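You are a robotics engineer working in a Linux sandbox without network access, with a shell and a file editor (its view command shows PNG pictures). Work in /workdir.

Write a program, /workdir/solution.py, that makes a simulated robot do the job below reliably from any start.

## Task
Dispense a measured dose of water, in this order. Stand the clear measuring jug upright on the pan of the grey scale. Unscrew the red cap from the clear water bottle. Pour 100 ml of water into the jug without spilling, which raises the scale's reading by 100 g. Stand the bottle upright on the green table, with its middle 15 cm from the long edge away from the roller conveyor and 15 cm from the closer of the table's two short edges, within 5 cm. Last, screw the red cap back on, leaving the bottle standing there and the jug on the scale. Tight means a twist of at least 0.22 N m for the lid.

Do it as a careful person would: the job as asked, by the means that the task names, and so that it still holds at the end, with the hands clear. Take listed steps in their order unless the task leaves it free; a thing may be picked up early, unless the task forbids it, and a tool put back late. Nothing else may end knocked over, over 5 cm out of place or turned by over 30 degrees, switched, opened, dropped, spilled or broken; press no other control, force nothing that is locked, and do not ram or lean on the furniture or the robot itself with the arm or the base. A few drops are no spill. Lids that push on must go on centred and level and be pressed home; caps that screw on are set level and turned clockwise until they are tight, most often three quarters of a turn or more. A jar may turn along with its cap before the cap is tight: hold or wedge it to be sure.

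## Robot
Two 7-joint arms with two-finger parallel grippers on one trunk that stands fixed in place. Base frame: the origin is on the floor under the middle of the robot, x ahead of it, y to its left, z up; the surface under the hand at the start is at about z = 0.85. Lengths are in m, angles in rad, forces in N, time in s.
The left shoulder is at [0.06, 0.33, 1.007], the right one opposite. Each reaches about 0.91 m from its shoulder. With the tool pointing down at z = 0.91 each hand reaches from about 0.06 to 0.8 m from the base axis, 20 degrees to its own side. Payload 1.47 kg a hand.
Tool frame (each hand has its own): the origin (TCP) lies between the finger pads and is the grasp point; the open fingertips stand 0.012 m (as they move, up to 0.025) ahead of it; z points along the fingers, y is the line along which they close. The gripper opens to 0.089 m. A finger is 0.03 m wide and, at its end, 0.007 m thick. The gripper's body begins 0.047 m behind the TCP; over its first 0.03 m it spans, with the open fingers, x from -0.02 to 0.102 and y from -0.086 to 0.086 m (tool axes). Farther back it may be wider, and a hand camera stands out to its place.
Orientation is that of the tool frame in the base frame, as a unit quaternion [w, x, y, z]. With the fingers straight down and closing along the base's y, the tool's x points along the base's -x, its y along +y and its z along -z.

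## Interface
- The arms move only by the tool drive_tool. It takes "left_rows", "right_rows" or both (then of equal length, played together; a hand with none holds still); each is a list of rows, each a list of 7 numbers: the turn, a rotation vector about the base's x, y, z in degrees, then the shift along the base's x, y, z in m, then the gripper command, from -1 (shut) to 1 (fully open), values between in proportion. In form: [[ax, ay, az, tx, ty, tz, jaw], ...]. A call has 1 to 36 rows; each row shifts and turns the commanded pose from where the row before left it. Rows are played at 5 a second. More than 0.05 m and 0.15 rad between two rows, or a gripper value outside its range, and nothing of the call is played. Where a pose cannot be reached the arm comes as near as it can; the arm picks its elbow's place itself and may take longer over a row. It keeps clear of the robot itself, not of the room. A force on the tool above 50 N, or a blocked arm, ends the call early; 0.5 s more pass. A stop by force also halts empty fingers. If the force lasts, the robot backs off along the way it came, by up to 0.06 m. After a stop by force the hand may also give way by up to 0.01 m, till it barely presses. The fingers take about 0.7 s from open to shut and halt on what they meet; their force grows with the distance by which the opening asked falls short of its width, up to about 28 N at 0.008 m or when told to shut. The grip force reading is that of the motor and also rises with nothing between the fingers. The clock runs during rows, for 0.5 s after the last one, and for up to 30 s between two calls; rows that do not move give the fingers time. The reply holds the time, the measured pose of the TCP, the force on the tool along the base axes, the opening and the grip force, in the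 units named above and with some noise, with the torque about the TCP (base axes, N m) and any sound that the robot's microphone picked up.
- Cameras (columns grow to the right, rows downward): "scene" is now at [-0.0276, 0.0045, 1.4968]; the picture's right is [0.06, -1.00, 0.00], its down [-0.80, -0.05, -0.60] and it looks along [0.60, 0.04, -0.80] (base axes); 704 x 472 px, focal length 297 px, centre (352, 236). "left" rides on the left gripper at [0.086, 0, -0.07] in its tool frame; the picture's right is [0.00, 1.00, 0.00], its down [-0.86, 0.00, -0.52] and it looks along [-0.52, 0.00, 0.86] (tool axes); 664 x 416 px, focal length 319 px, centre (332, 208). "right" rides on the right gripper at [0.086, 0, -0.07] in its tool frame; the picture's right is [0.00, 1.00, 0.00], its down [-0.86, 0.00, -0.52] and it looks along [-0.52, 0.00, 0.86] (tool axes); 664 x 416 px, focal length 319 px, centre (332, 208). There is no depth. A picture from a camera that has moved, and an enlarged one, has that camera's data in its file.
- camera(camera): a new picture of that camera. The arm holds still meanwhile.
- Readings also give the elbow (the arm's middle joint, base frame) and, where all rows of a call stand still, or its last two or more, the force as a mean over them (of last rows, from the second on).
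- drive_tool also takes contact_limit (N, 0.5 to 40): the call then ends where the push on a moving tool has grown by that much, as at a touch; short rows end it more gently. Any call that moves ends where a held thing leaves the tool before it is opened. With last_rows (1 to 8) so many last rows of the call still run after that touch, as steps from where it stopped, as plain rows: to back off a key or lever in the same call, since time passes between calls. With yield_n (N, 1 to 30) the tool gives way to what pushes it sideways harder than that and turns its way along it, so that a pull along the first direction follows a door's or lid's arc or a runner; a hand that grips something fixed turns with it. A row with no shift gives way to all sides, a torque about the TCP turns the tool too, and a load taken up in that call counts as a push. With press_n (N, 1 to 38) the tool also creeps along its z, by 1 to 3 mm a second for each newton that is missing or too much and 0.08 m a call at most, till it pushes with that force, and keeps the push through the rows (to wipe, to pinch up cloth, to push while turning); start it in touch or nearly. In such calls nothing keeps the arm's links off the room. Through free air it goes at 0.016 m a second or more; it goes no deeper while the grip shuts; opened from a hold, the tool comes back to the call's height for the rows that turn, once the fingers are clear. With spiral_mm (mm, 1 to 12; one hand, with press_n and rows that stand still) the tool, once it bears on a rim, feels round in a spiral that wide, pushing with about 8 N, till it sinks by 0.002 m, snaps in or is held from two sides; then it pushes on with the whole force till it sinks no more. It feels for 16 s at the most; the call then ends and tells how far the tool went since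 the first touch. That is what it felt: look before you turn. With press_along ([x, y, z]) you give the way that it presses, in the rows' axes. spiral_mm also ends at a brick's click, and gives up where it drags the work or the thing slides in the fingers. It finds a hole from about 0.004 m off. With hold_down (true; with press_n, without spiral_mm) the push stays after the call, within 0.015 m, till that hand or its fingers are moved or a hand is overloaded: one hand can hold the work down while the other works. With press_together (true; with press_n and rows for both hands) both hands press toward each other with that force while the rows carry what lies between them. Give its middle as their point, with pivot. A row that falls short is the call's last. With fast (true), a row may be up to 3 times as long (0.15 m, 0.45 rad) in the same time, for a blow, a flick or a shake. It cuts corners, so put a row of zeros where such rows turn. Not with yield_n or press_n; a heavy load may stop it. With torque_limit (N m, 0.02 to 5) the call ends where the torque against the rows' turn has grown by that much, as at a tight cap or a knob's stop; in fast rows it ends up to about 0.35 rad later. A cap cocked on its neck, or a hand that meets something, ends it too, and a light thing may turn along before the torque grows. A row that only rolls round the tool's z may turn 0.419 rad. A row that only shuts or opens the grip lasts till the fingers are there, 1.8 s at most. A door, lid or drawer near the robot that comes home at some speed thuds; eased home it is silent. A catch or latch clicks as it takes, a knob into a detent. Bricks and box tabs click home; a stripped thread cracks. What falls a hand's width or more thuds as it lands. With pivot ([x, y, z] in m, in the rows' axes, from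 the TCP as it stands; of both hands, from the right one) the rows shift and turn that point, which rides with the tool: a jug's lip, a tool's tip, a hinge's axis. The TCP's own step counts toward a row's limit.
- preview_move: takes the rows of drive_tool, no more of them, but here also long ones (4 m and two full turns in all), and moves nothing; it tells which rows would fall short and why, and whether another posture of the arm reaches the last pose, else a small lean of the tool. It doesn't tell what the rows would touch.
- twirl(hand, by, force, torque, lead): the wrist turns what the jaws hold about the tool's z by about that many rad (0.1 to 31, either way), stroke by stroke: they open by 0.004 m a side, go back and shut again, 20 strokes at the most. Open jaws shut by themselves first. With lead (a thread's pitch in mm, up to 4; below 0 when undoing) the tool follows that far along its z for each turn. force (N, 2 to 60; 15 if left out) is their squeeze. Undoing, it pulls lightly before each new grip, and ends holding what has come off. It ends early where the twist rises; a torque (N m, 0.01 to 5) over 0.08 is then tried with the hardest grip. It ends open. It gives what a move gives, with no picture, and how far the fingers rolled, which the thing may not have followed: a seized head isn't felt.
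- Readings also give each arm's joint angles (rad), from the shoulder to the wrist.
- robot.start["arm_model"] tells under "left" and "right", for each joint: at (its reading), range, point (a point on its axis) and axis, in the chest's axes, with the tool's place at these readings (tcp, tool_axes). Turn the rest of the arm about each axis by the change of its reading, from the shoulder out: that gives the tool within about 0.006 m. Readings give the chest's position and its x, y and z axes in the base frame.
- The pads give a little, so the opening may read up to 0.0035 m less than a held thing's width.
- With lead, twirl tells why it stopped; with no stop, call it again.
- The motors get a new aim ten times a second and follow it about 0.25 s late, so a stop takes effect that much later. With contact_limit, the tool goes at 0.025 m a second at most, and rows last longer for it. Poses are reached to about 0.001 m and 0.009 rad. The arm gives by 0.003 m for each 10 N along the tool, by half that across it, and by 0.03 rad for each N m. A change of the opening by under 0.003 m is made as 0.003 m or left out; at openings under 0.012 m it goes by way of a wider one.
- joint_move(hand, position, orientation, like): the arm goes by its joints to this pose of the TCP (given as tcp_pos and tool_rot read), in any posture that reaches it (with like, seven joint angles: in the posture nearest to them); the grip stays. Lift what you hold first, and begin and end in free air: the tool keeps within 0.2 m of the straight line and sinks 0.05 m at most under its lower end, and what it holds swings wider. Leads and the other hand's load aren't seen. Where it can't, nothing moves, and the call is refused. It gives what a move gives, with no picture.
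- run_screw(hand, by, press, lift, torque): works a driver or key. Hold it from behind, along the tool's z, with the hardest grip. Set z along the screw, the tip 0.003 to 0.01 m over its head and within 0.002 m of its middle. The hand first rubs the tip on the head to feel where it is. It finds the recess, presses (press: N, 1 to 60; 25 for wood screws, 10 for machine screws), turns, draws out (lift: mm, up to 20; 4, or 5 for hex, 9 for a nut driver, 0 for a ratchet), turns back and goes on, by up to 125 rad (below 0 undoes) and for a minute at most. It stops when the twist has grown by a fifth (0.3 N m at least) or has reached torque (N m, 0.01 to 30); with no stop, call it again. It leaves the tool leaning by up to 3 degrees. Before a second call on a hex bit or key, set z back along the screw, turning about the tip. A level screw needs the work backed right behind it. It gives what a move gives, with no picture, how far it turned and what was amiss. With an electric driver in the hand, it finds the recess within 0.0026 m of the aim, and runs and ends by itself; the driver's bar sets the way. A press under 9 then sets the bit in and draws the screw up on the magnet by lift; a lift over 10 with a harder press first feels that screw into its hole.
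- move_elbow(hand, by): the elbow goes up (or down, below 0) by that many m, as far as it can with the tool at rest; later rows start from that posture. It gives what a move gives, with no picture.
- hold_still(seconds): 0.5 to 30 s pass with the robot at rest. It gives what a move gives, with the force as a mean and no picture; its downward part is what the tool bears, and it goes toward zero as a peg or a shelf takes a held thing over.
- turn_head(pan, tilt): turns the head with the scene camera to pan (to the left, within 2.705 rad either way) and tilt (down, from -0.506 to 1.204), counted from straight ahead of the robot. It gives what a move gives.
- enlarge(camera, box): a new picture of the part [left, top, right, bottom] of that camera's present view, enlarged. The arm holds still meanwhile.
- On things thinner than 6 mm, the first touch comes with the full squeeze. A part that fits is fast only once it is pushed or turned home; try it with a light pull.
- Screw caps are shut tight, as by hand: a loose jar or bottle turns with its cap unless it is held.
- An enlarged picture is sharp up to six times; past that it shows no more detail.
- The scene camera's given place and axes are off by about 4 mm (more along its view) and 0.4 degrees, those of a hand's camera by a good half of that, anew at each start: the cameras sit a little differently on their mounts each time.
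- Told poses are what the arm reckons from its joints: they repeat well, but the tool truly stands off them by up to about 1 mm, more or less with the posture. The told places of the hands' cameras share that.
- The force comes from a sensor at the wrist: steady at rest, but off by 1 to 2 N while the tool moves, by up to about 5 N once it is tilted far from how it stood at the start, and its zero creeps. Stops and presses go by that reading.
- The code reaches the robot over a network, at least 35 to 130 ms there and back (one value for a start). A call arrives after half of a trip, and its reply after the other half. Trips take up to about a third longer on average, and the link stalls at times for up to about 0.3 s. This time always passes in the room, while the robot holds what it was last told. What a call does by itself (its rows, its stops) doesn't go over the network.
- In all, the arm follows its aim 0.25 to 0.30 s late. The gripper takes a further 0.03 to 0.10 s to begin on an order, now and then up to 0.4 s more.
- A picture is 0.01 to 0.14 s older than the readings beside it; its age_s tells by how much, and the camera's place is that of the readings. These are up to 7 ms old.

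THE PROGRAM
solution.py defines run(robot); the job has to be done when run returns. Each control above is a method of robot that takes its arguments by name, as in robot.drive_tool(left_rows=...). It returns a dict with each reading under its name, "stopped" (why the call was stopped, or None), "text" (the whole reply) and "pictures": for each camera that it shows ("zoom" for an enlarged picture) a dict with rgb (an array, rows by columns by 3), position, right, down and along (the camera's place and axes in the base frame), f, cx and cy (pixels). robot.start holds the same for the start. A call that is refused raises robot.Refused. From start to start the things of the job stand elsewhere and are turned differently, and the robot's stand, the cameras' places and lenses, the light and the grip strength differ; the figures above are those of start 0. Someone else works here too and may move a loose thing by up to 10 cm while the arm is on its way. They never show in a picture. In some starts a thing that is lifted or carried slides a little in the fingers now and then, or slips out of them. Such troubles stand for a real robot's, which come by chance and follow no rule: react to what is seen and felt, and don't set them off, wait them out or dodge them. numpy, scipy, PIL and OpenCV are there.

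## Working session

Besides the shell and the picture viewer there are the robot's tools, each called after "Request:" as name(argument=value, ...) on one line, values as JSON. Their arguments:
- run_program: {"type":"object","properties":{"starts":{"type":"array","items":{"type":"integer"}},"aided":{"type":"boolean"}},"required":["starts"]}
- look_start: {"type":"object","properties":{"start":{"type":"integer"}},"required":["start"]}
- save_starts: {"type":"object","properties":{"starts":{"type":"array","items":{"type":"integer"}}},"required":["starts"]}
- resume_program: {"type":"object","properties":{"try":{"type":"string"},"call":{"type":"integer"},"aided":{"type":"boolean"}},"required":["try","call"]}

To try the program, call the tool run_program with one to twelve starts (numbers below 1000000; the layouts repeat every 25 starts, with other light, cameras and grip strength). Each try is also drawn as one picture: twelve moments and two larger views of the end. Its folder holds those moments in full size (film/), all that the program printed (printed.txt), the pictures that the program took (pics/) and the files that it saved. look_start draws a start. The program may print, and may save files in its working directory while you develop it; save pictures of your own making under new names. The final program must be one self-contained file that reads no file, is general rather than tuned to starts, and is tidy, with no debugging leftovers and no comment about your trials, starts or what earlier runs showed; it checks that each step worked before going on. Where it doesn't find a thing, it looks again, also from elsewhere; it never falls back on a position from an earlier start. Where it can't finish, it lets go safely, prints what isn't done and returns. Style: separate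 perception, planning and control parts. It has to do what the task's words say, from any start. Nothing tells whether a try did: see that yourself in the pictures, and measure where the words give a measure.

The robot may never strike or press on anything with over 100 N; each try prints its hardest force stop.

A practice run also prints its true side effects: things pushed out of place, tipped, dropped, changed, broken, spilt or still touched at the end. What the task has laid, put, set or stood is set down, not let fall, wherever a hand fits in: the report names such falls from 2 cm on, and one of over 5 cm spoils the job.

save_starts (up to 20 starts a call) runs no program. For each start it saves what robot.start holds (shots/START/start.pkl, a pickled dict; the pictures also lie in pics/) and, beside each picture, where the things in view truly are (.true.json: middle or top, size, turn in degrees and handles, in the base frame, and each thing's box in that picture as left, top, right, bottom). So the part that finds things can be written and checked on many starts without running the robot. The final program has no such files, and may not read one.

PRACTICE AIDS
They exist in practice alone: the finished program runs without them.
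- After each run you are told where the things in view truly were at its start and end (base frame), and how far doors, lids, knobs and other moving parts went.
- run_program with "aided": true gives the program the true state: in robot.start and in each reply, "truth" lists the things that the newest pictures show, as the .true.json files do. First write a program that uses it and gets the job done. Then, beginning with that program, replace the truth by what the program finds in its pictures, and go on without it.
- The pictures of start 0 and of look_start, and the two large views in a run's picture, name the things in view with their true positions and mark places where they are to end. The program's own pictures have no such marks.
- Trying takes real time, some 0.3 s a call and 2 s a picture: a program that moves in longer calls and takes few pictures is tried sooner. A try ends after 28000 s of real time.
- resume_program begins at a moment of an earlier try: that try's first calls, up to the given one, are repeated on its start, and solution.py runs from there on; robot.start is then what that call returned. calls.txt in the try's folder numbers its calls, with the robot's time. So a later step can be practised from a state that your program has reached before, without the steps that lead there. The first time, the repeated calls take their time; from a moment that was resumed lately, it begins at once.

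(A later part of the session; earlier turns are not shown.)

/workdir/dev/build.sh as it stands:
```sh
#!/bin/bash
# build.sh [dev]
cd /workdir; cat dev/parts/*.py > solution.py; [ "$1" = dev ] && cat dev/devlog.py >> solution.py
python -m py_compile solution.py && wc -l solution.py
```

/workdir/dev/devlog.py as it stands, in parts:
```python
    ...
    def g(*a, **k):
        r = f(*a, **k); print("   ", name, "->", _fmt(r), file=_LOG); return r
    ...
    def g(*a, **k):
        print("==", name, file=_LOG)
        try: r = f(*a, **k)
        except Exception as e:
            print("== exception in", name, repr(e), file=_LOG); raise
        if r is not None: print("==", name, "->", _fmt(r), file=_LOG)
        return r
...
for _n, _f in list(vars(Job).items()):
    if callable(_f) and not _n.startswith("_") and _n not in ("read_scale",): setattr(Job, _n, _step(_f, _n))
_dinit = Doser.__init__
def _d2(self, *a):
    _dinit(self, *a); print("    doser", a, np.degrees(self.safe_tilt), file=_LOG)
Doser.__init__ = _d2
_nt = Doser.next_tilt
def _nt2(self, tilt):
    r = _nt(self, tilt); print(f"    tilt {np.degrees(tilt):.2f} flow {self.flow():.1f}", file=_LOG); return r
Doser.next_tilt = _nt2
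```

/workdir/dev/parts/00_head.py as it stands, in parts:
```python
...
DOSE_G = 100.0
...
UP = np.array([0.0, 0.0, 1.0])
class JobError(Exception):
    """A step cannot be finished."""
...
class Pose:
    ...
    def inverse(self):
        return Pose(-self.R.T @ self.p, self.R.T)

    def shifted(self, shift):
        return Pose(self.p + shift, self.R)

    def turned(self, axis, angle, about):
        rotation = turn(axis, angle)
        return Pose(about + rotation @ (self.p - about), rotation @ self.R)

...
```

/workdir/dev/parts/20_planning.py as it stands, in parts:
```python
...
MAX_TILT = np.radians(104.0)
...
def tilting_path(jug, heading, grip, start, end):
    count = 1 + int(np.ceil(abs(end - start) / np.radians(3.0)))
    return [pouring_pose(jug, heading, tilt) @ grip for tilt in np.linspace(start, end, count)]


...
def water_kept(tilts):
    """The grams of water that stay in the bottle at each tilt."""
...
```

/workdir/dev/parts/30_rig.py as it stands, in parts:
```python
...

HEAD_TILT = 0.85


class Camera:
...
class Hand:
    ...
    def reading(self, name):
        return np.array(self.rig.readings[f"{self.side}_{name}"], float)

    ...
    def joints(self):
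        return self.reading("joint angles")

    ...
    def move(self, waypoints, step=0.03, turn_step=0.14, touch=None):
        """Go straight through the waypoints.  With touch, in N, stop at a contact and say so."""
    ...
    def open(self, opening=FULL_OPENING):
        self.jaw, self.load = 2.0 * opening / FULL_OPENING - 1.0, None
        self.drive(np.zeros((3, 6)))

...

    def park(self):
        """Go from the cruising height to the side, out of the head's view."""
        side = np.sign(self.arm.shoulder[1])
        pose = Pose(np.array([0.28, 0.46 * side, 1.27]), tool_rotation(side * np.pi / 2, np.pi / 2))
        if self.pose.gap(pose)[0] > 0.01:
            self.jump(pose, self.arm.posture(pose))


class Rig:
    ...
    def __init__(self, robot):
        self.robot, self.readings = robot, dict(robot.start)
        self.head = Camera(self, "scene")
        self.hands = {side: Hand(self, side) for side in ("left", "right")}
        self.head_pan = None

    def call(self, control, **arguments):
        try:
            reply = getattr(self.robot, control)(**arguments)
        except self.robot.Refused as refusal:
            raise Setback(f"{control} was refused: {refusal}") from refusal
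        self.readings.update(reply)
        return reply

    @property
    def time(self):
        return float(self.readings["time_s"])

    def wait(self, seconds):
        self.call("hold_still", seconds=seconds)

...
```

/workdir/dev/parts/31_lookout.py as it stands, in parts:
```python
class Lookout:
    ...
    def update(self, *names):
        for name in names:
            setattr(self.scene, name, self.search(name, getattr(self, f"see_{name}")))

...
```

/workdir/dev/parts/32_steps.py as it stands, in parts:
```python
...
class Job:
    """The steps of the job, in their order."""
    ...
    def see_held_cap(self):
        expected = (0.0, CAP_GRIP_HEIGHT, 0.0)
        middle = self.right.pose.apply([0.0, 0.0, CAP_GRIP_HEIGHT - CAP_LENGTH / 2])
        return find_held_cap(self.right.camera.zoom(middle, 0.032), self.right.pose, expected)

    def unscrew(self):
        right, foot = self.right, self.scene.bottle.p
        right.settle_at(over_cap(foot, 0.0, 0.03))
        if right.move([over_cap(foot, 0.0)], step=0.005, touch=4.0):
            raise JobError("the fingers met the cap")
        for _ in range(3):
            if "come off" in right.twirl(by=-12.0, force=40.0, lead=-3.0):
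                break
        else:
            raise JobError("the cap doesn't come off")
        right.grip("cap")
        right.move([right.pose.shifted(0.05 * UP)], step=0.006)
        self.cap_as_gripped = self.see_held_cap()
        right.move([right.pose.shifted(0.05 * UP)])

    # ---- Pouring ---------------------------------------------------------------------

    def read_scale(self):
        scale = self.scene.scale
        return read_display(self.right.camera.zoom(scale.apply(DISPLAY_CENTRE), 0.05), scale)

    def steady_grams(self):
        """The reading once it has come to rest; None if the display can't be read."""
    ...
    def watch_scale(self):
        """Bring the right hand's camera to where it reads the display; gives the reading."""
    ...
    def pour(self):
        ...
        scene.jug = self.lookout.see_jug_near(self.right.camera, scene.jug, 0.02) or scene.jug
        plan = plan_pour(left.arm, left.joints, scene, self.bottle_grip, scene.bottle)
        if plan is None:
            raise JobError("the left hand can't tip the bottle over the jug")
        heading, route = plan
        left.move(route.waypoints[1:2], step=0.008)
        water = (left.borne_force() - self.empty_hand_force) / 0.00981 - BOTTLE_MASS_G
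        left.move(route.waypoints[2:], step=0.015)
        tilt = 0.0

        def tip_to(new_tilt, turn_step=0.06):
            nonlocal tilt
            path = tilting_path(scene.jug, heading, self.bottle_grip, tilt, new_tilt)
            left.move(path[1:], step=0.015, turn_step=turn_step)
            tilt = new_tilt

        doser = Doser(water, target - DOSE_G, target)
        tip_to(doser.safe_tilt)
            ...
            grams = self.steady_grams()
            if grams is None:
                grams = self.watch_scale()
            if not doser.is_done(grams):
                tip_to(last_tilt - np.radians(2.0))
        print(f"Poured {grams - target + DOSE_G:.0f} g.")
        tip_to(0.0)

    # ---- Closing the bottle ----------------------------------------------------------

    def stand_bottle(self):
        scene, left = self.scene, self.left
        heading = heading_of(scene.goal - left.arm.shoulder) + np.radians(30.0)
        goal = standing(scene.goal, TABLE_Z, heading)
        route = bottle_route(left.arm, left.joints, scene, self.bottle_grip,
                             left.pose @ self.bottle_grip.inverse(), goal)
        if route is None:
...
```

```bash
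cd /workdir; cat > dev/parts/21_doser.py <<'E'


class Doser:
    """Chooses the bottle's tilt from the scale's readings, so that the flow tapers off.

    The water is poured in runs.  Each ends a little short, since only a reading at rest
    can be trusted, and the next one makes up what is missing.
    """

    TILTS = np.radians(np.arange(50.0, 106.0, 2.0))
    KEPT = water_kept(TILTS)
    PAUSE = np.radians(2.5)     # tipping back by this much stops the flow

    def __init__(self, water, target):
        self.target = target
        # The wrist weighs only roughly, so begin well short of where water should come.
        self.tilt = float(np.interp(-(water + 110.0), -self.KEPT, self.TILTS))
        self.readings, self.tipped_at = [], 0.0

    def is_done(self, grams):
        return grams >= self.target - 1

    def begin_run(self, time):
        self.readings, self.tipped_at = [], time

    def note(self, time, grams):
        self.readings.append((time, grams))

    @property
    def missing(self):
        return self.target - self.readings[-1][1]

    @property
    def flow(self):
        """In grams a second."""
        now, grams = self.readings[-1]
        earlier = [reading for reading in self.readings if reading[0] < now - 1.4]
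        then, before = earlier[-1] if earlier else self.readings[0]
        return max(0.0, (grams - before) / max(now - then, 0.7))

    def should_pause(self):
        return self.missing <= self.flow * (0.6 + 0.2 * self.flow)

    def tip_further(self):
        """Raise the tilt if the flow is too weak for what is missing, and say so."""
        now = self.readings[-1][0]
        wanted, patience = np.clip(self.missing / 7.0, 0.5, 6.0), 1.6 * (self.missing < 40)
        if self.flow >= wanted or now < self.tipped_at + patience:
            return False
        grams_per_rad = -np.interp(self.tilt, self.TILTS, np.gradient(self.KEPT, self.TILTS))
        self.tilt += min(np.clip(2.3 * wanted, 7.0, 14.0) / grams_per_rad, 0.025)
        self.tipped_at = now + 0.8
        return True
E
python - <<'E'
s=open('/workdir/dev/parts/32_steps.py').read()
a=s.index('        tilt = 0.0\n'); b=s.index('    # ---- Closing the bottle')
s=s[:a]+'''        self.pour_heading, self.tilt = heading, 0.0
        doser = Doser(water, target)
        grams = target - DOSE_G
        while not doser.is_done(grams):
            self.pour_a_run(doser)
            grams = self.steady_grams() or self.watch_scale()
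        print(f"Poured {grams - target + DOSE_G:.0f} g.")
        self.tip_to(0.0)

    def tip_to(self, tilt):
        path = tilting_path(self.scene.jug, self.pour_heading, self.bottle_grip, self.tilt, tilt)
        self.left.move(path[1:], step=0.015, turn_step=0.06 if min(tilt, self.tilt) < 1 else 0.025)
        self.tilt = tilt

    def pour_a_run(self, doser):
        """Let water run while the display is watched, until the doser calls a pause."""
        if self.tilt < doser.tilt - 2 * doser.PAUSE:
            self.tip_to(doser.tilt - 2 * doser.PAUSE)
        self.tip_to(doser.tilt)
        doser.begin_run(self.rig.time)
        while (grams := self.read_scale()) is not None:
            doser.note(self.rig.time, grams)
            if doser.should_pause():
                break
            if doser.tip_further():
                if doser.tilt > MAX_TILT:
                    raise JobError("no more water comes")
                self.tip_to(doser.tilt)
            elif doser.missing > 4.0 * max(doser.flow, 2.0):
                self.rig.wait(0.5)
        self.tip_to(doser.tilt - doser.PAUSE)
        doser.tilt -= np.radians(0.4)

'''+s[b:]
s=s.replace('''        self.cap_as_gripped = self.see_held_cap()
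        right.move([right.pose.shifted(0.05 * UP)])
''','''        self.cap_as_gripped = self.see_held_cap()
        right.move([right.pose.shifted(0.05 * UP)])
        right.unwind()
''')
open('/workdir/dev/parts/32_steps.py','w').write(s)
s=open('/workdir/dev/parts/30_rig.py').read()
s=s.replace('''    def park(self):''','''    def unwind(self):
        """Roll the tool until the wrist's last joint is near the middle of its range."""
        pose, roll = self.pose, -self.joints[6]
        self.move([pose.turned(pose.R[:, 2], share * roll, pose.p) for share in (0.5, 1.0)])

    def park(self):''')
open('/workdir/dev/parts/30_rig.py','w').write(s)
s=open('/workdir/dev/devlog.py').read()
a=s.index('_dinit = Doser')
s=s[:a]+'''_dinit = Doser.__init__
def _d2(self, *a):
    _dinit(self, *a); print("    doser", a, np.degrees(self.tilt), file=_LOG)
Doser.__init__ = _d2
_nt = Job.tip_to
def _nt2(self, tilt):
    _nt(self, tilt); print(f"    tilt {np.degrees(tilt):.2f} {np.degrees((self.left.pose @ self.bottle_grip.inverse()).tilt):.2f}", file=_LOG)
Job.tip_to = _nt2
'''
s=s.replace('("read_scale",)','("read_scale", "tip_to")')
open('/workdir/dev/devlog.py','w').write(s)
E
grep -n "time_s" dev/parts/*.py; cat runs/013_start2/pics/*zoom.json | head -c 600; sed -n 5,12p runs/013_start2/calls.txt
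```

```text
dev/parts/30_rig.py:169:        return float(self.readings["time_s"])
{"position": [-0.023, 0.0001, 1.503], "right": [0.0008, -1.0, 0.0], "down": [-0.7514, -0.0006, -0.6598], "along": [0.6598, 0.0005, -0.7514], "f": 1553.1, "cx": 303.8, "cy": 360.3, "age_s": 0.036}{"position": [-0.023, 0.0001, 1.503], "right": [0.0008, -1.0, 0.0], "down": [-0.7514, -0.0006, -0.6598], "along": [0.6598, 0.0005, -0.7514], "f": 785.0, "cx": 502.1, "cy": 274.5, "age_s": 0.04}{"position": [-0.023, 0.0001, 1.503], "right": [0.0008, -1.0, 0.0], "down": [-0.7514, -0.0006, -0.6598], "along": [0.6598, 0.0005, -0.7514], "f": 1203.7, "cx": 595.9, "cy": 137.7, "age_s": 0.046}{"position": [-0.5 13.5 s turn_head
6 13.6 s camera
7 13.7 s camera
8 13.8 s camera
9 15.1 s enlarge
10 15.3 s camera
11 15.3 s enlarge
12 16.4 s enlarge
```

```bash
cd /workdir; python - <<'E'
s=open('/workdir/dev/parts/30_rig.py').read()
s=s.replace('''        self.head_pan = None

    def call''','''        self.head_pan = None
        self.time = 0.0

    def call''').replace('''        self.readings.update(reply)
        return reply

    @property
    def time(self):
        return float(self.readings["time_s"])
''','''        self.readings.update(reply)
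        self.time = reply.get("time_s", self.time + PICTURE_SECONDS)
        return reply
''').replace('HEAD_TILT = 0.85\n','HEAD_TILT = 0.85\nPICTURE_SECONDS = 0.1           # a picture comes without the time; it takes about this long\n')
open('/workdir/dev/parts/30_rig.py','w').write(s)
E
dev/build.sh dev
```

```text
1802 solution.py
```

Request:
run_program(starts=[1,3,4,5,6,7,8,9], aided=true)

```text
start 1: the program ran to its end; ended at 321 s after 316 calls; force stops 0; side effects: none; picture: runs/015_start1/film.png
truly, at the start (base frame, m): measuring jug middle [0.405, 0.214, 0.922], turned -88.0 degrees; kitchen scale pan top [0.65, 0.052, 0.868], turned 180.0 degrees; deionised water bottle middle [0.386, -0.193, 0.971], turned 4.0 degrees; deburring table top [0.45, 0.18, 0.85], turned -180.0 degrees; lid middle [0.386, -0.193, 1.085], turned 4.0 degrees; kitchen scale tare button middle [0.595, 0.156, 0.869], slid to -0.0 (shut 0.0, open 0.002); kitchen scale middle [0.65, 0.07, 0.859], turned 180.0 degrees
truly, at the end (base frame, m): measuring jug middle [0.654, 0.041, 0.94], turned -31.0 degrees; kitchen scale pan top [0.65, 0.052, 0.868], turned 180.0 degrees; deionised water bottle middle [0.435, -0.148, 0.971], turned 10.0 degrees; deburring table top [0.45, 0.18, 0.85], turned -180.0 degrees; lid middle [0.435, -0.148, 1.086], turned 151.0 degrees
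truly, parts that move: kitchen scale tare button slides from 0 (shut) to 2 (open) mm: -0 at the start, -0 to -0 on the way, -0 at the end; abrasive disc turns from 0 (shut) to 360 (open) degrees: 0 at the start, 0 to 0 on the way, 0 at the end; deburrer switch turns from 0 (shut) to 60 (open) degrees: 0 at the start, 0 to 0 on the way, 0 at the end
Poured 101 g.
All steps are done.

start 3: the program ran to its end; ended at 87 s after 67 calls; force stops 0; side effects: none; picture: runs/015_start3/film.png
truly, at the start (base frame, m): measuring jug middle [0.497, 0.176, 0.898], turned 137.0 degrees; kitchen scale pan top [0.65, 0.002, 0.868], turned 180.0 degrees; deionised water bottle middle [0.441, -0.013, 0.971], turned -136.0 degrees; deburring table top [0.45, 0.13, 0.85], turned 180.0 degrees; lid middle [0.441, -0.013, 1.085], turned -136.0 degrees
truly, at the end (base frame, m): measuring jug middle [0.497, 0.176, 0.898], turned 137.0 degrees; deionised water bottle middle [0.441, -0.013, 0.971], turned -136.0 degrees; deburring table top [0.45, 0.13, 0.85], turned 180.0 degrees
truly, parts that move: kitchen scale tare button slides from 0 (shut) to 2 (open) mm: -0 at the start, -0 to -0 on the way, -0 at the end
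Trying again: the jug has been moved.
Trying again: the jug has been moved.
Trying again: the jug has been moved.
Trying again: the jug has been moved.
Trying again: the jug has been moved.
Stopped: the jug has been moved. Not done: stand the jug on the scale; unscrew the cap; pour the water; stand the bottle in its place; screw the cap on; clear the hands.

start 4: the program ran to its end; ended at 44 s after 28 calls; force stops 0; side effects: none; picture: runs/015_start4/film.png
truly, at the start (base frame, m): measuring jug middle [0.423, 0.158, 0.922], turned -60.0 degrees; kitchen scale pan top [0.7, 0.002, 0.868], turned 180.0 degrees; deionised water bottle middle [0.491, -0.1, 0.971], turned 99.0 degrees; deburring table top [0.5, 0.13, 0.85], turned 180.0 degrees; lid middle [0.491, -0.1, 1.085], turned 99.0 degrees
truly, at the end (base frame, m): measuring jug middle [0.723, -0.01, 0.94], turned -31.0 degrees; kitchen scale pan top [0.7, 0.002, 0.868], turned 180.0 degrees; deionised water bottle middle [0.491, -0.1, 0.971], turned 99.0 degrees; deburring table top [0.5, 0.13, 0.85], turned 180.0 degrees; kitchen scale middle [0.7, 0.02, 0.859], turned 180.0 degrees; kitchen scale tare button middle [0.645, 0.106, 0.869], slid to -0.0 (shut 0.0, open 0.002); silver tube sample middle [0.94, -0.085, 0.958], turned 180.0 degrees; lid middle [0.491, -0.1, 1.085], turned 99.0 degrees; motor oil bottle middle [0.97, -0.24, 0.961], turned -90.0 degrees; lid middle [0.97, -0.24, 1.065], turned -90.0 degrees; silver tube sample middle [0.541, 0.398, 0.87], turned -83.0 degrees
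truly, parts that move: kitchen scale tare button slides from 0 (shut) to 2 (open) mm: -0 at the start, -0 to -0 on the way, -0 at the end; abrasive disc turns from 0 (shut) to 360 (open) degrees: 0 at the start, 0 to 0 on the way, 0 at the end; deburrer switch turns from 0 (shut) to 60 (open) degrees: 0 at the start, 0 to 0 on the way, 0 at the end
Stopped: the left hand has no way out. Not done: stand the jug on the scale; unscrew the cap; pour the water; stand the bottle in its place; screw the cap on; clear the hands.

start 5: the program ran to its end; ended at 320 s after 255 calls; force stops 0; side effects: none; picture: runs/015_start5/film.png
truly, at the start (base frame, m): measuring jug middle [0.38, 0.174, 0.922], turned 24.0 degrees; kitchen scale pan top [0.65, 0.002, 0.868], turned 180.0 degrees; deionised water bottle middle [0.458, -0.206, 0.971], turned 74.0 degrees; deburring table top [0.45, 0.13, 0.85], turned 180.0 degrees; lid middle [0.458, -0.206, 1.085], turned 74.0 degrees
truly, at the end (base frame, m): measuring jug middle [0.662, 0.004, 0.94], turned 14.0 degrees; kitchen scale pan top [0.65, 0.002, 0.868], turned 180.0 degrees; deionised water bottle middle [0.44, -0.196, 0.971], turned 75.0 degrees; deburring table top [0.45, 0.13, 0.85], turned 180.0 degrees; lid middle [0.44, -0.196, 1.086], turned -10.0 degrees
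truly, parts that move: kitchen scale tare button slides from 0 (shut) to 2 (open) mm: -0 at the start, -0 to -0 on the way, -0 at the end; abrasive disc turns from 0 (shut) to 360 (open) degrees: 0 at the start, 0 to 0 on the way, 0 at the end
Trying again: the jug has been moved.
Poured 99 g.
All steps are done.

start 6: the program ran to its end; ended at 300 s after 267 calls; force stops 0; side effects: none; picture: runs/015_start6/film.png
truly, at the start (base frame, m): measuring jug middle [0.451, 0.164, 0.922], turned -12.0 degrees; kitchen scale pan top [0.65, 0.052, 0.868], turned 180.0 degrees; deionised water bottle middle [0.48, -0.088, 0.971], turned -25.0 degrees; deburring table top [0.45, 0.18, 0.85], turned 180.0 degrees; lid middle [0.48, -0.088, 1.085], turned -25.0 degrees
truly, at the end (base frame, m): measuring jug middle [0.662, 0.046, 0.94], turned -17.0 degrees; kitchen scale pan top [0.65, 0.052, 0.868], turned 180.0 degrees; deionised water bottle middle [0.444, -0.153, 0.971], turned -36.0 degrees; deburring table top [0.45, 0.18, 0.85], turned 180.0 degrees; lid middle [0.444, -0.153, 1.086], turned -116.0 degrees
truly, parts that move: kitchen scale tare button slides from 0 (shut) to 2 (open) mm: -0 at the start, -0 to -0 on the way, -0 at the end; abrasive disc turns from 0 (shut) to 360 (open) degrees: 0 at the start, 0 to 0 on the way, 0 at the end
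Poured 102 g.
All steps are done.

start 7: the program ran to its end; ended at 349 s after 323 calls; force stops 0; side effects: none; picture: runs/015_start7/film.png
truly, at the start (base frame, m): measuring jug middle [0.582, 0.245, 0.922], turned -95.0 degrees; kitchen scale pan top [0.65, 0.002, 0.868], turned 180.0 degrees; deionised water bottle middle [0.474, -0.086, 0.971], turned 178.0 degrees; deburring table top [0.45, 0.13, 0.85], turned 180.0 degrees; lid middle [0.474, -0.086, 1.085], turned 178.0 degrees
truly, at the end (base frame, m): measuring jug middle [0.637, 0.001, 0.94], turned -176.0 degrees; kitchen scale pan top [0.65, 0.002, 0.868], turned 180.0 degrees; deionised water bottle middle [0.443, -0.206, 0.971], turned 170.0 degrees; deburring table top [0.45, 0.13, 0.85], turned 180.0 degrees; lid middle [0.443, -0.206, 1.086], turned -46.0 degrees
truly, parts that move: kitchen scale tare button slides from 0 (shut) to 2 (open) mm: -0 at the start, -0 to -0 on the way, -0 at the end; abrasive disc turns from 0 (shut) to 360 (open) degrees: 0 at the start, 0 to 0 on the way, 0 at the end; deburrer switch turns from 0 (shut) to 60 (open) degrees: 0 at the start, 0 to 0 on the way, 0 at the end
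Trying again: the jug has been moved.
Trying again: the fingers met the jug's rim.
Poured 103 g.
All steps are done.

start 8: the program ran to its end; ended at 298 s after 271 calls; force stops 0; side effects: none; picture: runs/015_start8/film.png
truly, at the start (base frame, m): measuring jug middle [0.385, 0.075, 0.922], turned 89.0 degrees; kitchen scale pan top [0.6, 0.002, 0.868], turned 180.0 degrees; deionised water bottle middle [0.449, -0.227, 0.971], turned 60.0 degrees; deburring table top [0.4, 0.13, 0.85], turned -180.0 degrees; lid middle [0.449, -0.227, 1.085], turned 60.0 degrees; kitchen scale tare button middle [0.545, 0.106, 0.869], slid to -0.0 (shut 0.0, open 0.002); kitchen scale middle [0.6, 0.02, 0.859], turned 180.0 degrees; silver tube sample middle [0.84, -0.085, 0.958], turned 180.0 degrees; abrasive disc middle [0.78, 0.315, 0.949], turned to 0.0 degrees (shut 0.0, open 360.0)
truly, at the end (base frame, m): measuring jug middle [0.613, 0.001, 0.94], turned 29.0 degrees; kitchen scale pan top [0.6, 0.002, 0.868], turned 180.0 degrees; deionised water bottle middle [0.387, -0.208, 0.971], turned 57.0 degrees; deburring table top [0.4, 0.13, 0.85], turned -180.0 degrees; lid middle [0.387, -0.208, 1.086], turned -25.0 degrees; silver tube sample middle [0.441, 0.398, 0.87], turned -83.0 degrees; silver tube sample middle [0.48, 0.493, 0.87], turned -92.0 degrees
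truly, parts that move: kitchen scale tare button slides from 0 (shut) to 2 (open) mm: -0 at the start, -0 to -0 on the way, -0 at the end; abrasive disc turns from 0 (shut) to 360 (open) degrees: 0 at the start, 0 to 0 on the way, 0 at the end; deburrer switch turns from 0 (shut) to 60 (open) degrees: 0 at the start, 0 to 0 on the way, 0 at the end
Poured 103 g.
All steps are done.

start 9: the program ran to its end; ended at 326 s after 304 calls; force stops 0; side effects: none; picture: runs/015_start9/film.png
truly, at the start (base frame, m): measuring jug middle [0.414, 0.249, 0.922], turned -140.0 degrees; kitchen scale pan top [0.65, 0.002, 0.868], turned 180.0 degrees; deionised water bottle middle [0.452, 0.013, 0.971], turned 45.0 degrees; deburring table top [0.45, 0.13, 0.85], turned -180.0 degrees; lid middle [0.452, 0.013, 1.085], turned 45.0 degrees
truly, at the end (base frame, m): measuring jug middle [0.637, 0.003, 0.94], turned -178.0 degrees; kitchen scale pan top [0.65, 0.002, 0.868], turned 180.0 degrees; deionised water bottle middle [0.448, -0.198, 0.971], turned 21.0 degrees; deburring table top [0.45, 0.13, 0.85], turned -180.0 degrees; lid middle [0.448, -0.198, 1.086], turned -36.0 degrees
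truly, parts that move: kitchen scale tare button slides from 0 (shut) to 2 (open) mm: -0 at the start, -0 to -0 on the way, -0 at the end; abrasive disc turns from 0 (shut) to 360 (open) degrees: 0 at the start, 0 to 0 on the way, 0 at the end; deburrer switch turns from 0 (shut) to 60 (open) degrees: 0 at the start, 0 to 0 on the way, 0 at the end
Trying again: the jug has been moved.
Poured 99 g.
All steps are done.
```

```bash
cd /workdir; ls; ls dev dev/parts; wc -l dev/parts/*; ls runs | tail -30
```

```text
__pycache__
dev
pics
runs
shots
solution.py
start0
dev:
armlib.py
build.sh
devlog.py
e1.py
e2.py
e3.py
e4.py
e5.py
e6.py
explib.py
kin.py
layouts.py
ld.py
mont.py
parts
pour.py
resume.py
t1.py
t10.py
t11.py
t12.py
t2.py
t3.py
t4.py
t5.py
t6.py
t7.py
t8.py
t9.py
vis.py
x1.py

dev/parts:
00_head.py
10_perception.py
11_red.py
12_display.py
20_planning.py
21_doser.py
30_rig.py
31_lookout.py
32_steps.py
  130 dev/parts/00_head.py
  344 dev/parts/10_perception.py
  123 dev/parts/11_red.py
   73 dev/parts/12_display.py
  453 dev/parts/20_planning.py
   53 dev/parts/21_doser.py
  177 dev/parts/30_rig.py
   76 dev/parts/31_lookout.py
  311 dev/parts/32_steps.py
 1740 total
006_start2
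007_start2
008_start2
009_start2
010_start2
011_start0
011_start1
011_start10
011_start13
011_start14
011_start15
011_start18
011_start23
011_start3
011_start4
011_start7
011_start9
012_start2
013_start0
013_start1
013_start2
014_start2
015_start1
015_start3
015_start4
015_start5
015_start6
015_start7
015_start8
015_start9
```

```bash
cd /workdir; cat dev/parts/00_head.py dev/parts/30_rig.py dev/parts/31_lookout.py
```

```text
"""Dispense 100 ml of water from a screw-cap bottle into a jug on a scale.

The left hand stands the jug on the scale, then holds the bottle from the side and
pours.  The right hand turns the cap from above, and its camera reads the scale.

The file has three parts: perception (pictures to poses and readings), planning
(poses to grasps and paths) and control (the robot and the steps of the job).
Lengths are in m and angles in rad, in the robot's base frame.
"""
import copy
import itertools
from dataclasses import dataclass

import cv2
import numpy as np
from scipy.optimize import least_squares
from scipy.spatial.transform import Rotation

# The job.
DOSE_G = 100.0
GOAL_INSET = 0.15               # of the bottle's middle from the two table edges
CAP_TORQUE = 0.36               # N m, with a margin over the 0.22 that counts as tight

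# Shapes of the things.  Heights count from each thing's own foot.
TABLE_Z, TABLE_THICKNESS = 0.85, 0.025
WORK_DEPTH, WORK_WIDTH = 0.55, 0.80     # of the part of the table that the job uses
# Boxes to keep out of, from the table's corner: its back, the machine, the loose tubes.
EQUIPMENT_ZONES = [((0.55, 0.0, 0.0), (1.0, 2.0, 0.25)), ((0.455, 0.52, 0.0), (1.0, 2.0, 0.16))]
CLUTTER_ZONE = ((0.0, 0.66, 0.0), (1.0, 2.0, 0.04))
SCALE_SIZE = (0.22, 0.17, 0.018)    # the scale's x points to the end with the display
PAN_CENTRE = (-0.018, 0.0, 0.018)
DISPLAY_CENTRE, DISPLAY_SIZE = (0.087, 0.005, 0.018), (0.024, 0.060)
BUTTON_CENTRE, BUTTON_RADIUS = (0.086, 0.056, 0.020), 0.009
JUG_HEIGHT, JUG_FOOT_RADIUS, JUG_RIM_RADIUS = 0.145, 0.0485, 0.0585
JUG_FLARE = (JUG_RIM_RADIUS - JUG_FOOT_RADIUS) / JUG_HEIGHT
HANDLE_REACH = 0.0965           # the jug's x points to its handle, away from the spout
BOTTLE_HEIGHT, BOTTLE_RADIUS, MOUTH_RADIUS = 0.243, 0.038, 0.0135
BOTTLE_MASS_G = 40.0
BOTTLE_PROFILE = np.array([(0.0, 0.038), (0.165, 0.038), (0.212, 0.018),
                           (0.222, 0.018), (0.223, 0.0135), (0.243, 0.0135)])
CAP_RADIUS, CAP_LENGTH = 0.0175, 0.022
CAP_SEAT = 0.224                # the height of the shut cap's lower edge on the bottle
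CAP_PROFILE = np.array([(0.0, 0.0176), (0.0207, 0.0169), (0.0216, 0.0165), (0.022, 0.0156)])
BAND_PROFILE = np.array([(0.2185, 0.0174), (0.2225, 0.0174)])      # it stays on the neck

UP = np.array([0.0, 0.0, 1.0])


class JobError(Exception):
    """A step cannot be finished."""


class Setback(Exception):
    """Something went otherwise than planned; the step has to look and try again."""


def unit(vector):
    return vector / np.linalg.norm(vector, axis=-1, keepdims=True)


def heading_vector(angle):
    return np.array([np.cos(angle), np.sin(angle), 0.0])


def heading_of(vector):
    return float(np.arctan2(vector[1], vector[0]))


def wrap(angle):
    return (angle + np.pi) % (2 * np.pi) - np.pi


def flat_distance(a, b):
    return float(np.hypot(a[0] - b[0], a[1] - b[1]))


def turn(axis, angle):
    """The rotation matrix about a unit axis."""
    x, y, z = axis
    cross = np.array([[0.0, -z, y], [z, 0.0, -x], [-y, x, 0.0]])
    return np.eye(3) + np.sin(angle) * cross + (1.0 - np.cos(angle)) * cross @ cross


def rotation_vector(matrix):
    return Rotation.from_matrix(matrix).as_rotvec()


@dataclass
class Pose:
    """A place p and a rotation R, whose columns are the frame's axes."""
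    p: np.ndarray
    R: np.ndarray

    def __matmul__(self, other):
        return Pose(self.p + self.R @ other.p, self.R @ other.R)

    def apply(self, points):
        return np.asarray(points) @ self.R.T + self.p

    def inverse(self):
        return Pose(-self.R.T @ self.p, self.R.T)

    def shifted(self, shift):
        return Pose(self.p + shift, self.R)

    def turned(self, axis, angle, about):
        rotation = turn(axis, angle)
        return Pose(about + rotation @ (self.p - about), rotation @ self.R)

    def towards(self, other, share):
        twist = Rotation.from_rotvec(share * rotation_vector(other.R @ self.R.T))
        return Pose(self.p + share * (other.p - self.p), twist.as_matrix() @ self.R)

    def gap(self, other):
        """The distance and the angle to another pose."""
        return (float(np.linalg.norm(other.p - self.p)),
                float(np.linalg.norm(rotation_vector(other.R @ self.R.T))))

    @property
    def tilt(self):
        return float(np.arccos(np.clip(self.R[2, 2], -1.0, 1.0)))

    @property
    def yaw(self):
        return heading_of(self.R[:, 0])


def standing(place, z, yaw=0.0):
    return Pose(np.array([place[0], place[1], z]), turn(UP, yaw))


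# ======================================================================================
# Control
# ======================================================================================

HEAD_TILT = 0.85
PICTURE_SECONDS = 0.1           # a picture comes without the time; it takes about this long


class Camera:
    """One of the robot's cameras; carrier gives the pose of the tool that it rides on."""

    def __init__(self, rig, name, carrier=lambda: standing((0.0, 0.0), 0.0)):
        self.rig, self.name, self.carrier = rig, name, carrier
        picture = rig.readings["pictures"][name]
        self.gains = white_balance(View(picture))
        self.remember(picture)

    def remember(self, picture):
        view = View(picture, self.gains)
        self.mounted = view.moved(self.carrier().inverse())
        return view

    def look(self):
        return self.remember(self.rig.call("camera", camera=self.name)["pictures"][self.name])

    def zoom(self, centre, reach):
        """An enlarged view of all that lies within reach of a point, as far as it is in view."""
        view = self.mounted.moved(self.carrier())
        pixels = reach * view.f / max(float(view.depth(centre)), reach)
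        low = np.clip(view.project(centre) - pixels, 0, view.size)
        high = np.clip(view.project(centre) + pixels + 1, 0, view.size)
        if (high - low).min() < 16:
            return self.look()
        reply = self.rig.call("enlarge", camera=self.name, box=[int(v) for v in (*low, *high)])
        return View(reply["pictures"]["zoom"], self.gains)


class Hand:
    """An arm with its gripper and camera."""

    def __init__(self, rig, side):
        self.rig, self.side = rig, side
        chest = Pose(np.array(rig.readings["chest position"], float),
                     np.array(rig.readings["chest axes"], float).T)
        self.arm = ArmModel(rig.readings["arm_model"][side], chest)
        self.camera = Camera(rig, side, lambda: self.pose)
        self.jaw = 1.0
        self.load = None
        self.aim = None         # the commanded pose, where it is known

    def reading(self, name):
        return np.array(self.rig.readings[f"{self.side}_{name}"], float)

    @property
    def pose(self):
        rotation = Rotation.from_quat(np.roll(self.reading("tool_rot"), -1))
        return Pose(self.reading("tcp_pos"), rotation.as_matrix())

    @property
    def joints(self):
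        return self.reading("joint angles")

    @property
    def width(self):
        return float(self.reading("grip_width"))

    def borne_force(self):
        """The downward force on the resting tool."""
        self.rig.wait(1.5)
        return -float(self.reading("ft_force")[2])

    def drive(self, rows, **options):
        rows = [[float(value) for value in (*row, self.jaw)] for row in rows]
        return self.rig.call("drive_tool", **{f"{self.side}_rows": rows}, **options)["stopped"]

    def move(self, waypoints, step=0.03, turn_step=0.14, touch=None):
        """Go straight through the waypoints.  With touch, in N, stop at a contact and say so."""
        poses, self.aim = [self.aim or self.pose], None
        poses += in_steps(poses + list(waypoints), step, turn_step)
        rows = [np.r_[np.degrees(rotation_vector(b.R @ a.R.T)), b.p - a.p]
                for a, b in zip(poses, poses[1:])]
        options = {"contact_limit": touch} if touch else {}
        for first in range(0, len(rows), 36):
            stopped = self.drive(rows[first:first + 36], **options)
            if stopped and touch and "as much as was asked" in stopped:
                return True
            if stopped:
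                raise Setback(f"the {self.side} hand was {stopped}")
        distance, angle = self.pose.gap(poses[-1])
        if distance > 0.008 or angle > 0.08:
            raise Setback(f"the {self.side} hand fell short of its aim")
        self.aim = poses[-1]
        return False

    def settle_at(self, pose):
        """Go to a pose, and take out the error that is left once the arm is at rest."""
        self.move([pose])
        for _ in range(2):
            self.rig.wait(0.5)
            distance, angle = self.pose.gap(pose)
            if distance < 0.0004 and angle < 0.006:
                return
            self.aim = None
            self.move([pose])

    def jump(self, pose, joints):
        """Go by the joints to a pose in free air."""
        quaternion, self.aim = np.roll(Rotation.from_matrix(pose.R).as_quat(), 1), None
        stopped = self.rig.call("joint_move", hand=self.side, position=pose.p.tolist(),
                                orientation=quaternion.tolist(), like=joints.tolist())["stopped"]
        if stopped:
            raise Setback(f"the {self.side} arm was {stopped}")
        self.rig.wait(0.5)

    def open(self, opening=FULL_OPENING):
        self.jaw, self.load = 2.0 * opening / FULL_OPENING - 1.0, None
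        self.drive(np.zeros((3, 6)))

    def grip(self, thing):
        """Shut the fingers, and make sure by their opening that they hold the thing."""
        self.jaw = -1.0
        self.drive(np.zeros((4, 6)))
        if not self.holds(thing):
            raise Setback(f"the {self.side} hand missed the {thing}")
        self.load = thing

    def holds(self, thing):
        low, high = {"jug": (0.002, 0.014), "bottle": (0.066, 0.08), "cap": (0.03, 0.039)}[thing]
        return self.jaw < 0 and low < self.width < high

    def twirl(self, **options):
        self.aim = None
        stopped = self.rig.call("twirl", hand=self.side, **options)["stopped"] or ""
        self.jaw = -1.0 if "still held" in stopped else 2.0 * self.width / FULL_OPENING - 1.0
        return stopped

    def unwind(self):
        """Roll the tool until the wrist's last joint is near the middle of its range."""
        pose, roll = self.pose, -self.joints[6]
        self.move([pose.turned(pose.R[:, 2], share * roll, pose.p) for share in (0.5, 1.0)])

    def park(self):
        """Go from the cruising height to the side, out of the head's view."""
        side = np.sign(self.arm.shoulder[1])
        pose = Pose(np.array([0.28, 0.46 * side, 1.27]), tool_rotation(side * np.pi / 2, np.pi / 2))
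        if self.pose.gap(pose)[0] > 0.01:
            self.jump(pose, self.arm.posture(pose))


class Rig:
    """The robot, with its latest readings."""

    def __init__(self, robot):
        self.robot, self.readings = robot, dict(robot.start)
        self.head = Camera(self, "scene")
        self.hands = {side: Hand(self, side) for side in ("left", "right")}
        self.head_pan = None
        self.time = 0.0

    def call(self, control, **arguments):
        try:
            reply = getattr(self.robot, control)(**arguments)
        except self.robot.Refused as refusal:
            raise Setback(f"{control} was refused: {refusal}") from refusal
        self.readings.update(reply)
        self.time = reply.get("time_s", self.time + PICTURE_SECONDS)
        return reply

    def wait(self, seconds):
        self.call("hold_still", seconds=seconds)

    def turn_head(self, pan):
        if pan != self.head_pan:
            self.call("turn_head", pan=pan, tilt=HEAD_TILT)
            self.head_pan = pan
            self.head.look()


class Lookout:
    """Keeps the scene up to date, looking again and from elsewhere where need be."""

    SURE_JUG, SURE_SCALE = 0.5, 0.42       # the least match of an outline that is believed

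    def __init__(self, rig):
        self.rig = rig
        self.scene = Scene(self.search("table", lambda camera: find_table(camera.look())))

    def search(self, name, see):
        """What see makes of the head's view; failing that, of other views."""
        for pan in (0.0, 0.3, -0.3):
            self.rig.turn_head(pan)
            found = see(self.rig.head)
            if found is not None:
                return found
        for hand in self.rig.hands.values():
            if hand.load is None and hand.pose.p[2] > CRUISE_Z:
                side = np.sign(hand.arm.shoulder[1])
                pose = Pose(np.array([0.36, 0.1 * side, 1.35]), tool_rotation(-0.4 * side, 0.7))
                hand.jump(pose, hand.arm.posture(pose))
                found = see(hand.camera)
                hand.park()
                if found is not None:
                    return found
        raise JobError(f"the {name} is nowhere to be seen")

    def see_scale(self, camera):
        if self.scene.scale:
            near = self.scene.scale.p
            found = find_scale([camera.zoom(near, 0.14)], square_around(near, 0.02))
            if found.quality > self.SURE_SCALE:
                return found.pose
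        near = find_scale([camera.look()], self.scene.work_area).pose.p
        found = find_scale([camera.zoom(near, 0.14)], square_around(near, 0.02))
        return found.pose if found.quality > self.SURE_SCALE else None

    def see_jug_near(self, camera, jug, reach):
        view = camera.zoom(jug.apply(JUG_HEIGHT / 2 * UP), 0.11 + reach)
        found = refind_jug([view], jug, reach)
        z = self.scene.level_at(found.pose.p)
        if found.pose.tilt < 0.5 and abs(z - found.pose.p[2]) > 0.005:
            found = find_upright_jug([view], square_around(found.pose.p, 0.03), z)
        return found.pose if found.quality > self.SURE_JUG else None

    def see_jug(self, camera):
        found = self.scene.jug and self.see_jug_near(camera, self.scene.jug, 0.03)
        if found:
            return found
        (front, back), (right, left) = self.scene.work_area
        for y in (left - 0.24, right + 0.2):
            centre = np.array([(front + back) / 2, y, TABLE_Z + 0.05])
            views, area = [camera.zoom(centre, 0.25)], ((front, back), (y - 0.24, y + 0.24))
            guesses = [find_upright_jug(views, area, TABLE_Z), find_lying_jug(views, area)]
            best = max(guesses, key=lambda guess: guess.quality)
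            found = self.see_jug_near(camera, best.pose, 0.03)
            if found:
                return found
        return None

    def see_bottle(self, camera):
        foot = find_capped_bottle(camera.look(), self.scene.work_area)
        return None if foot is None else standing(foot, TABLE_Z)

    def update(self, *names):
        for name in names:
            setattr(self.scene, name, self.search(name, getattr(self, f"see_{name}")))

    def confirm_bottle(self, camera):
        """Raise a setback if the camera sees the closed bottle away from its place."""
        bottle = self.see_bottle(camera)
        if bottle and flat_distance(bottle.p, self.scene.bottle.p) > 0.015:
            self.scene.bottle = bottle
            raise Setback("the bottle has been moved")
```

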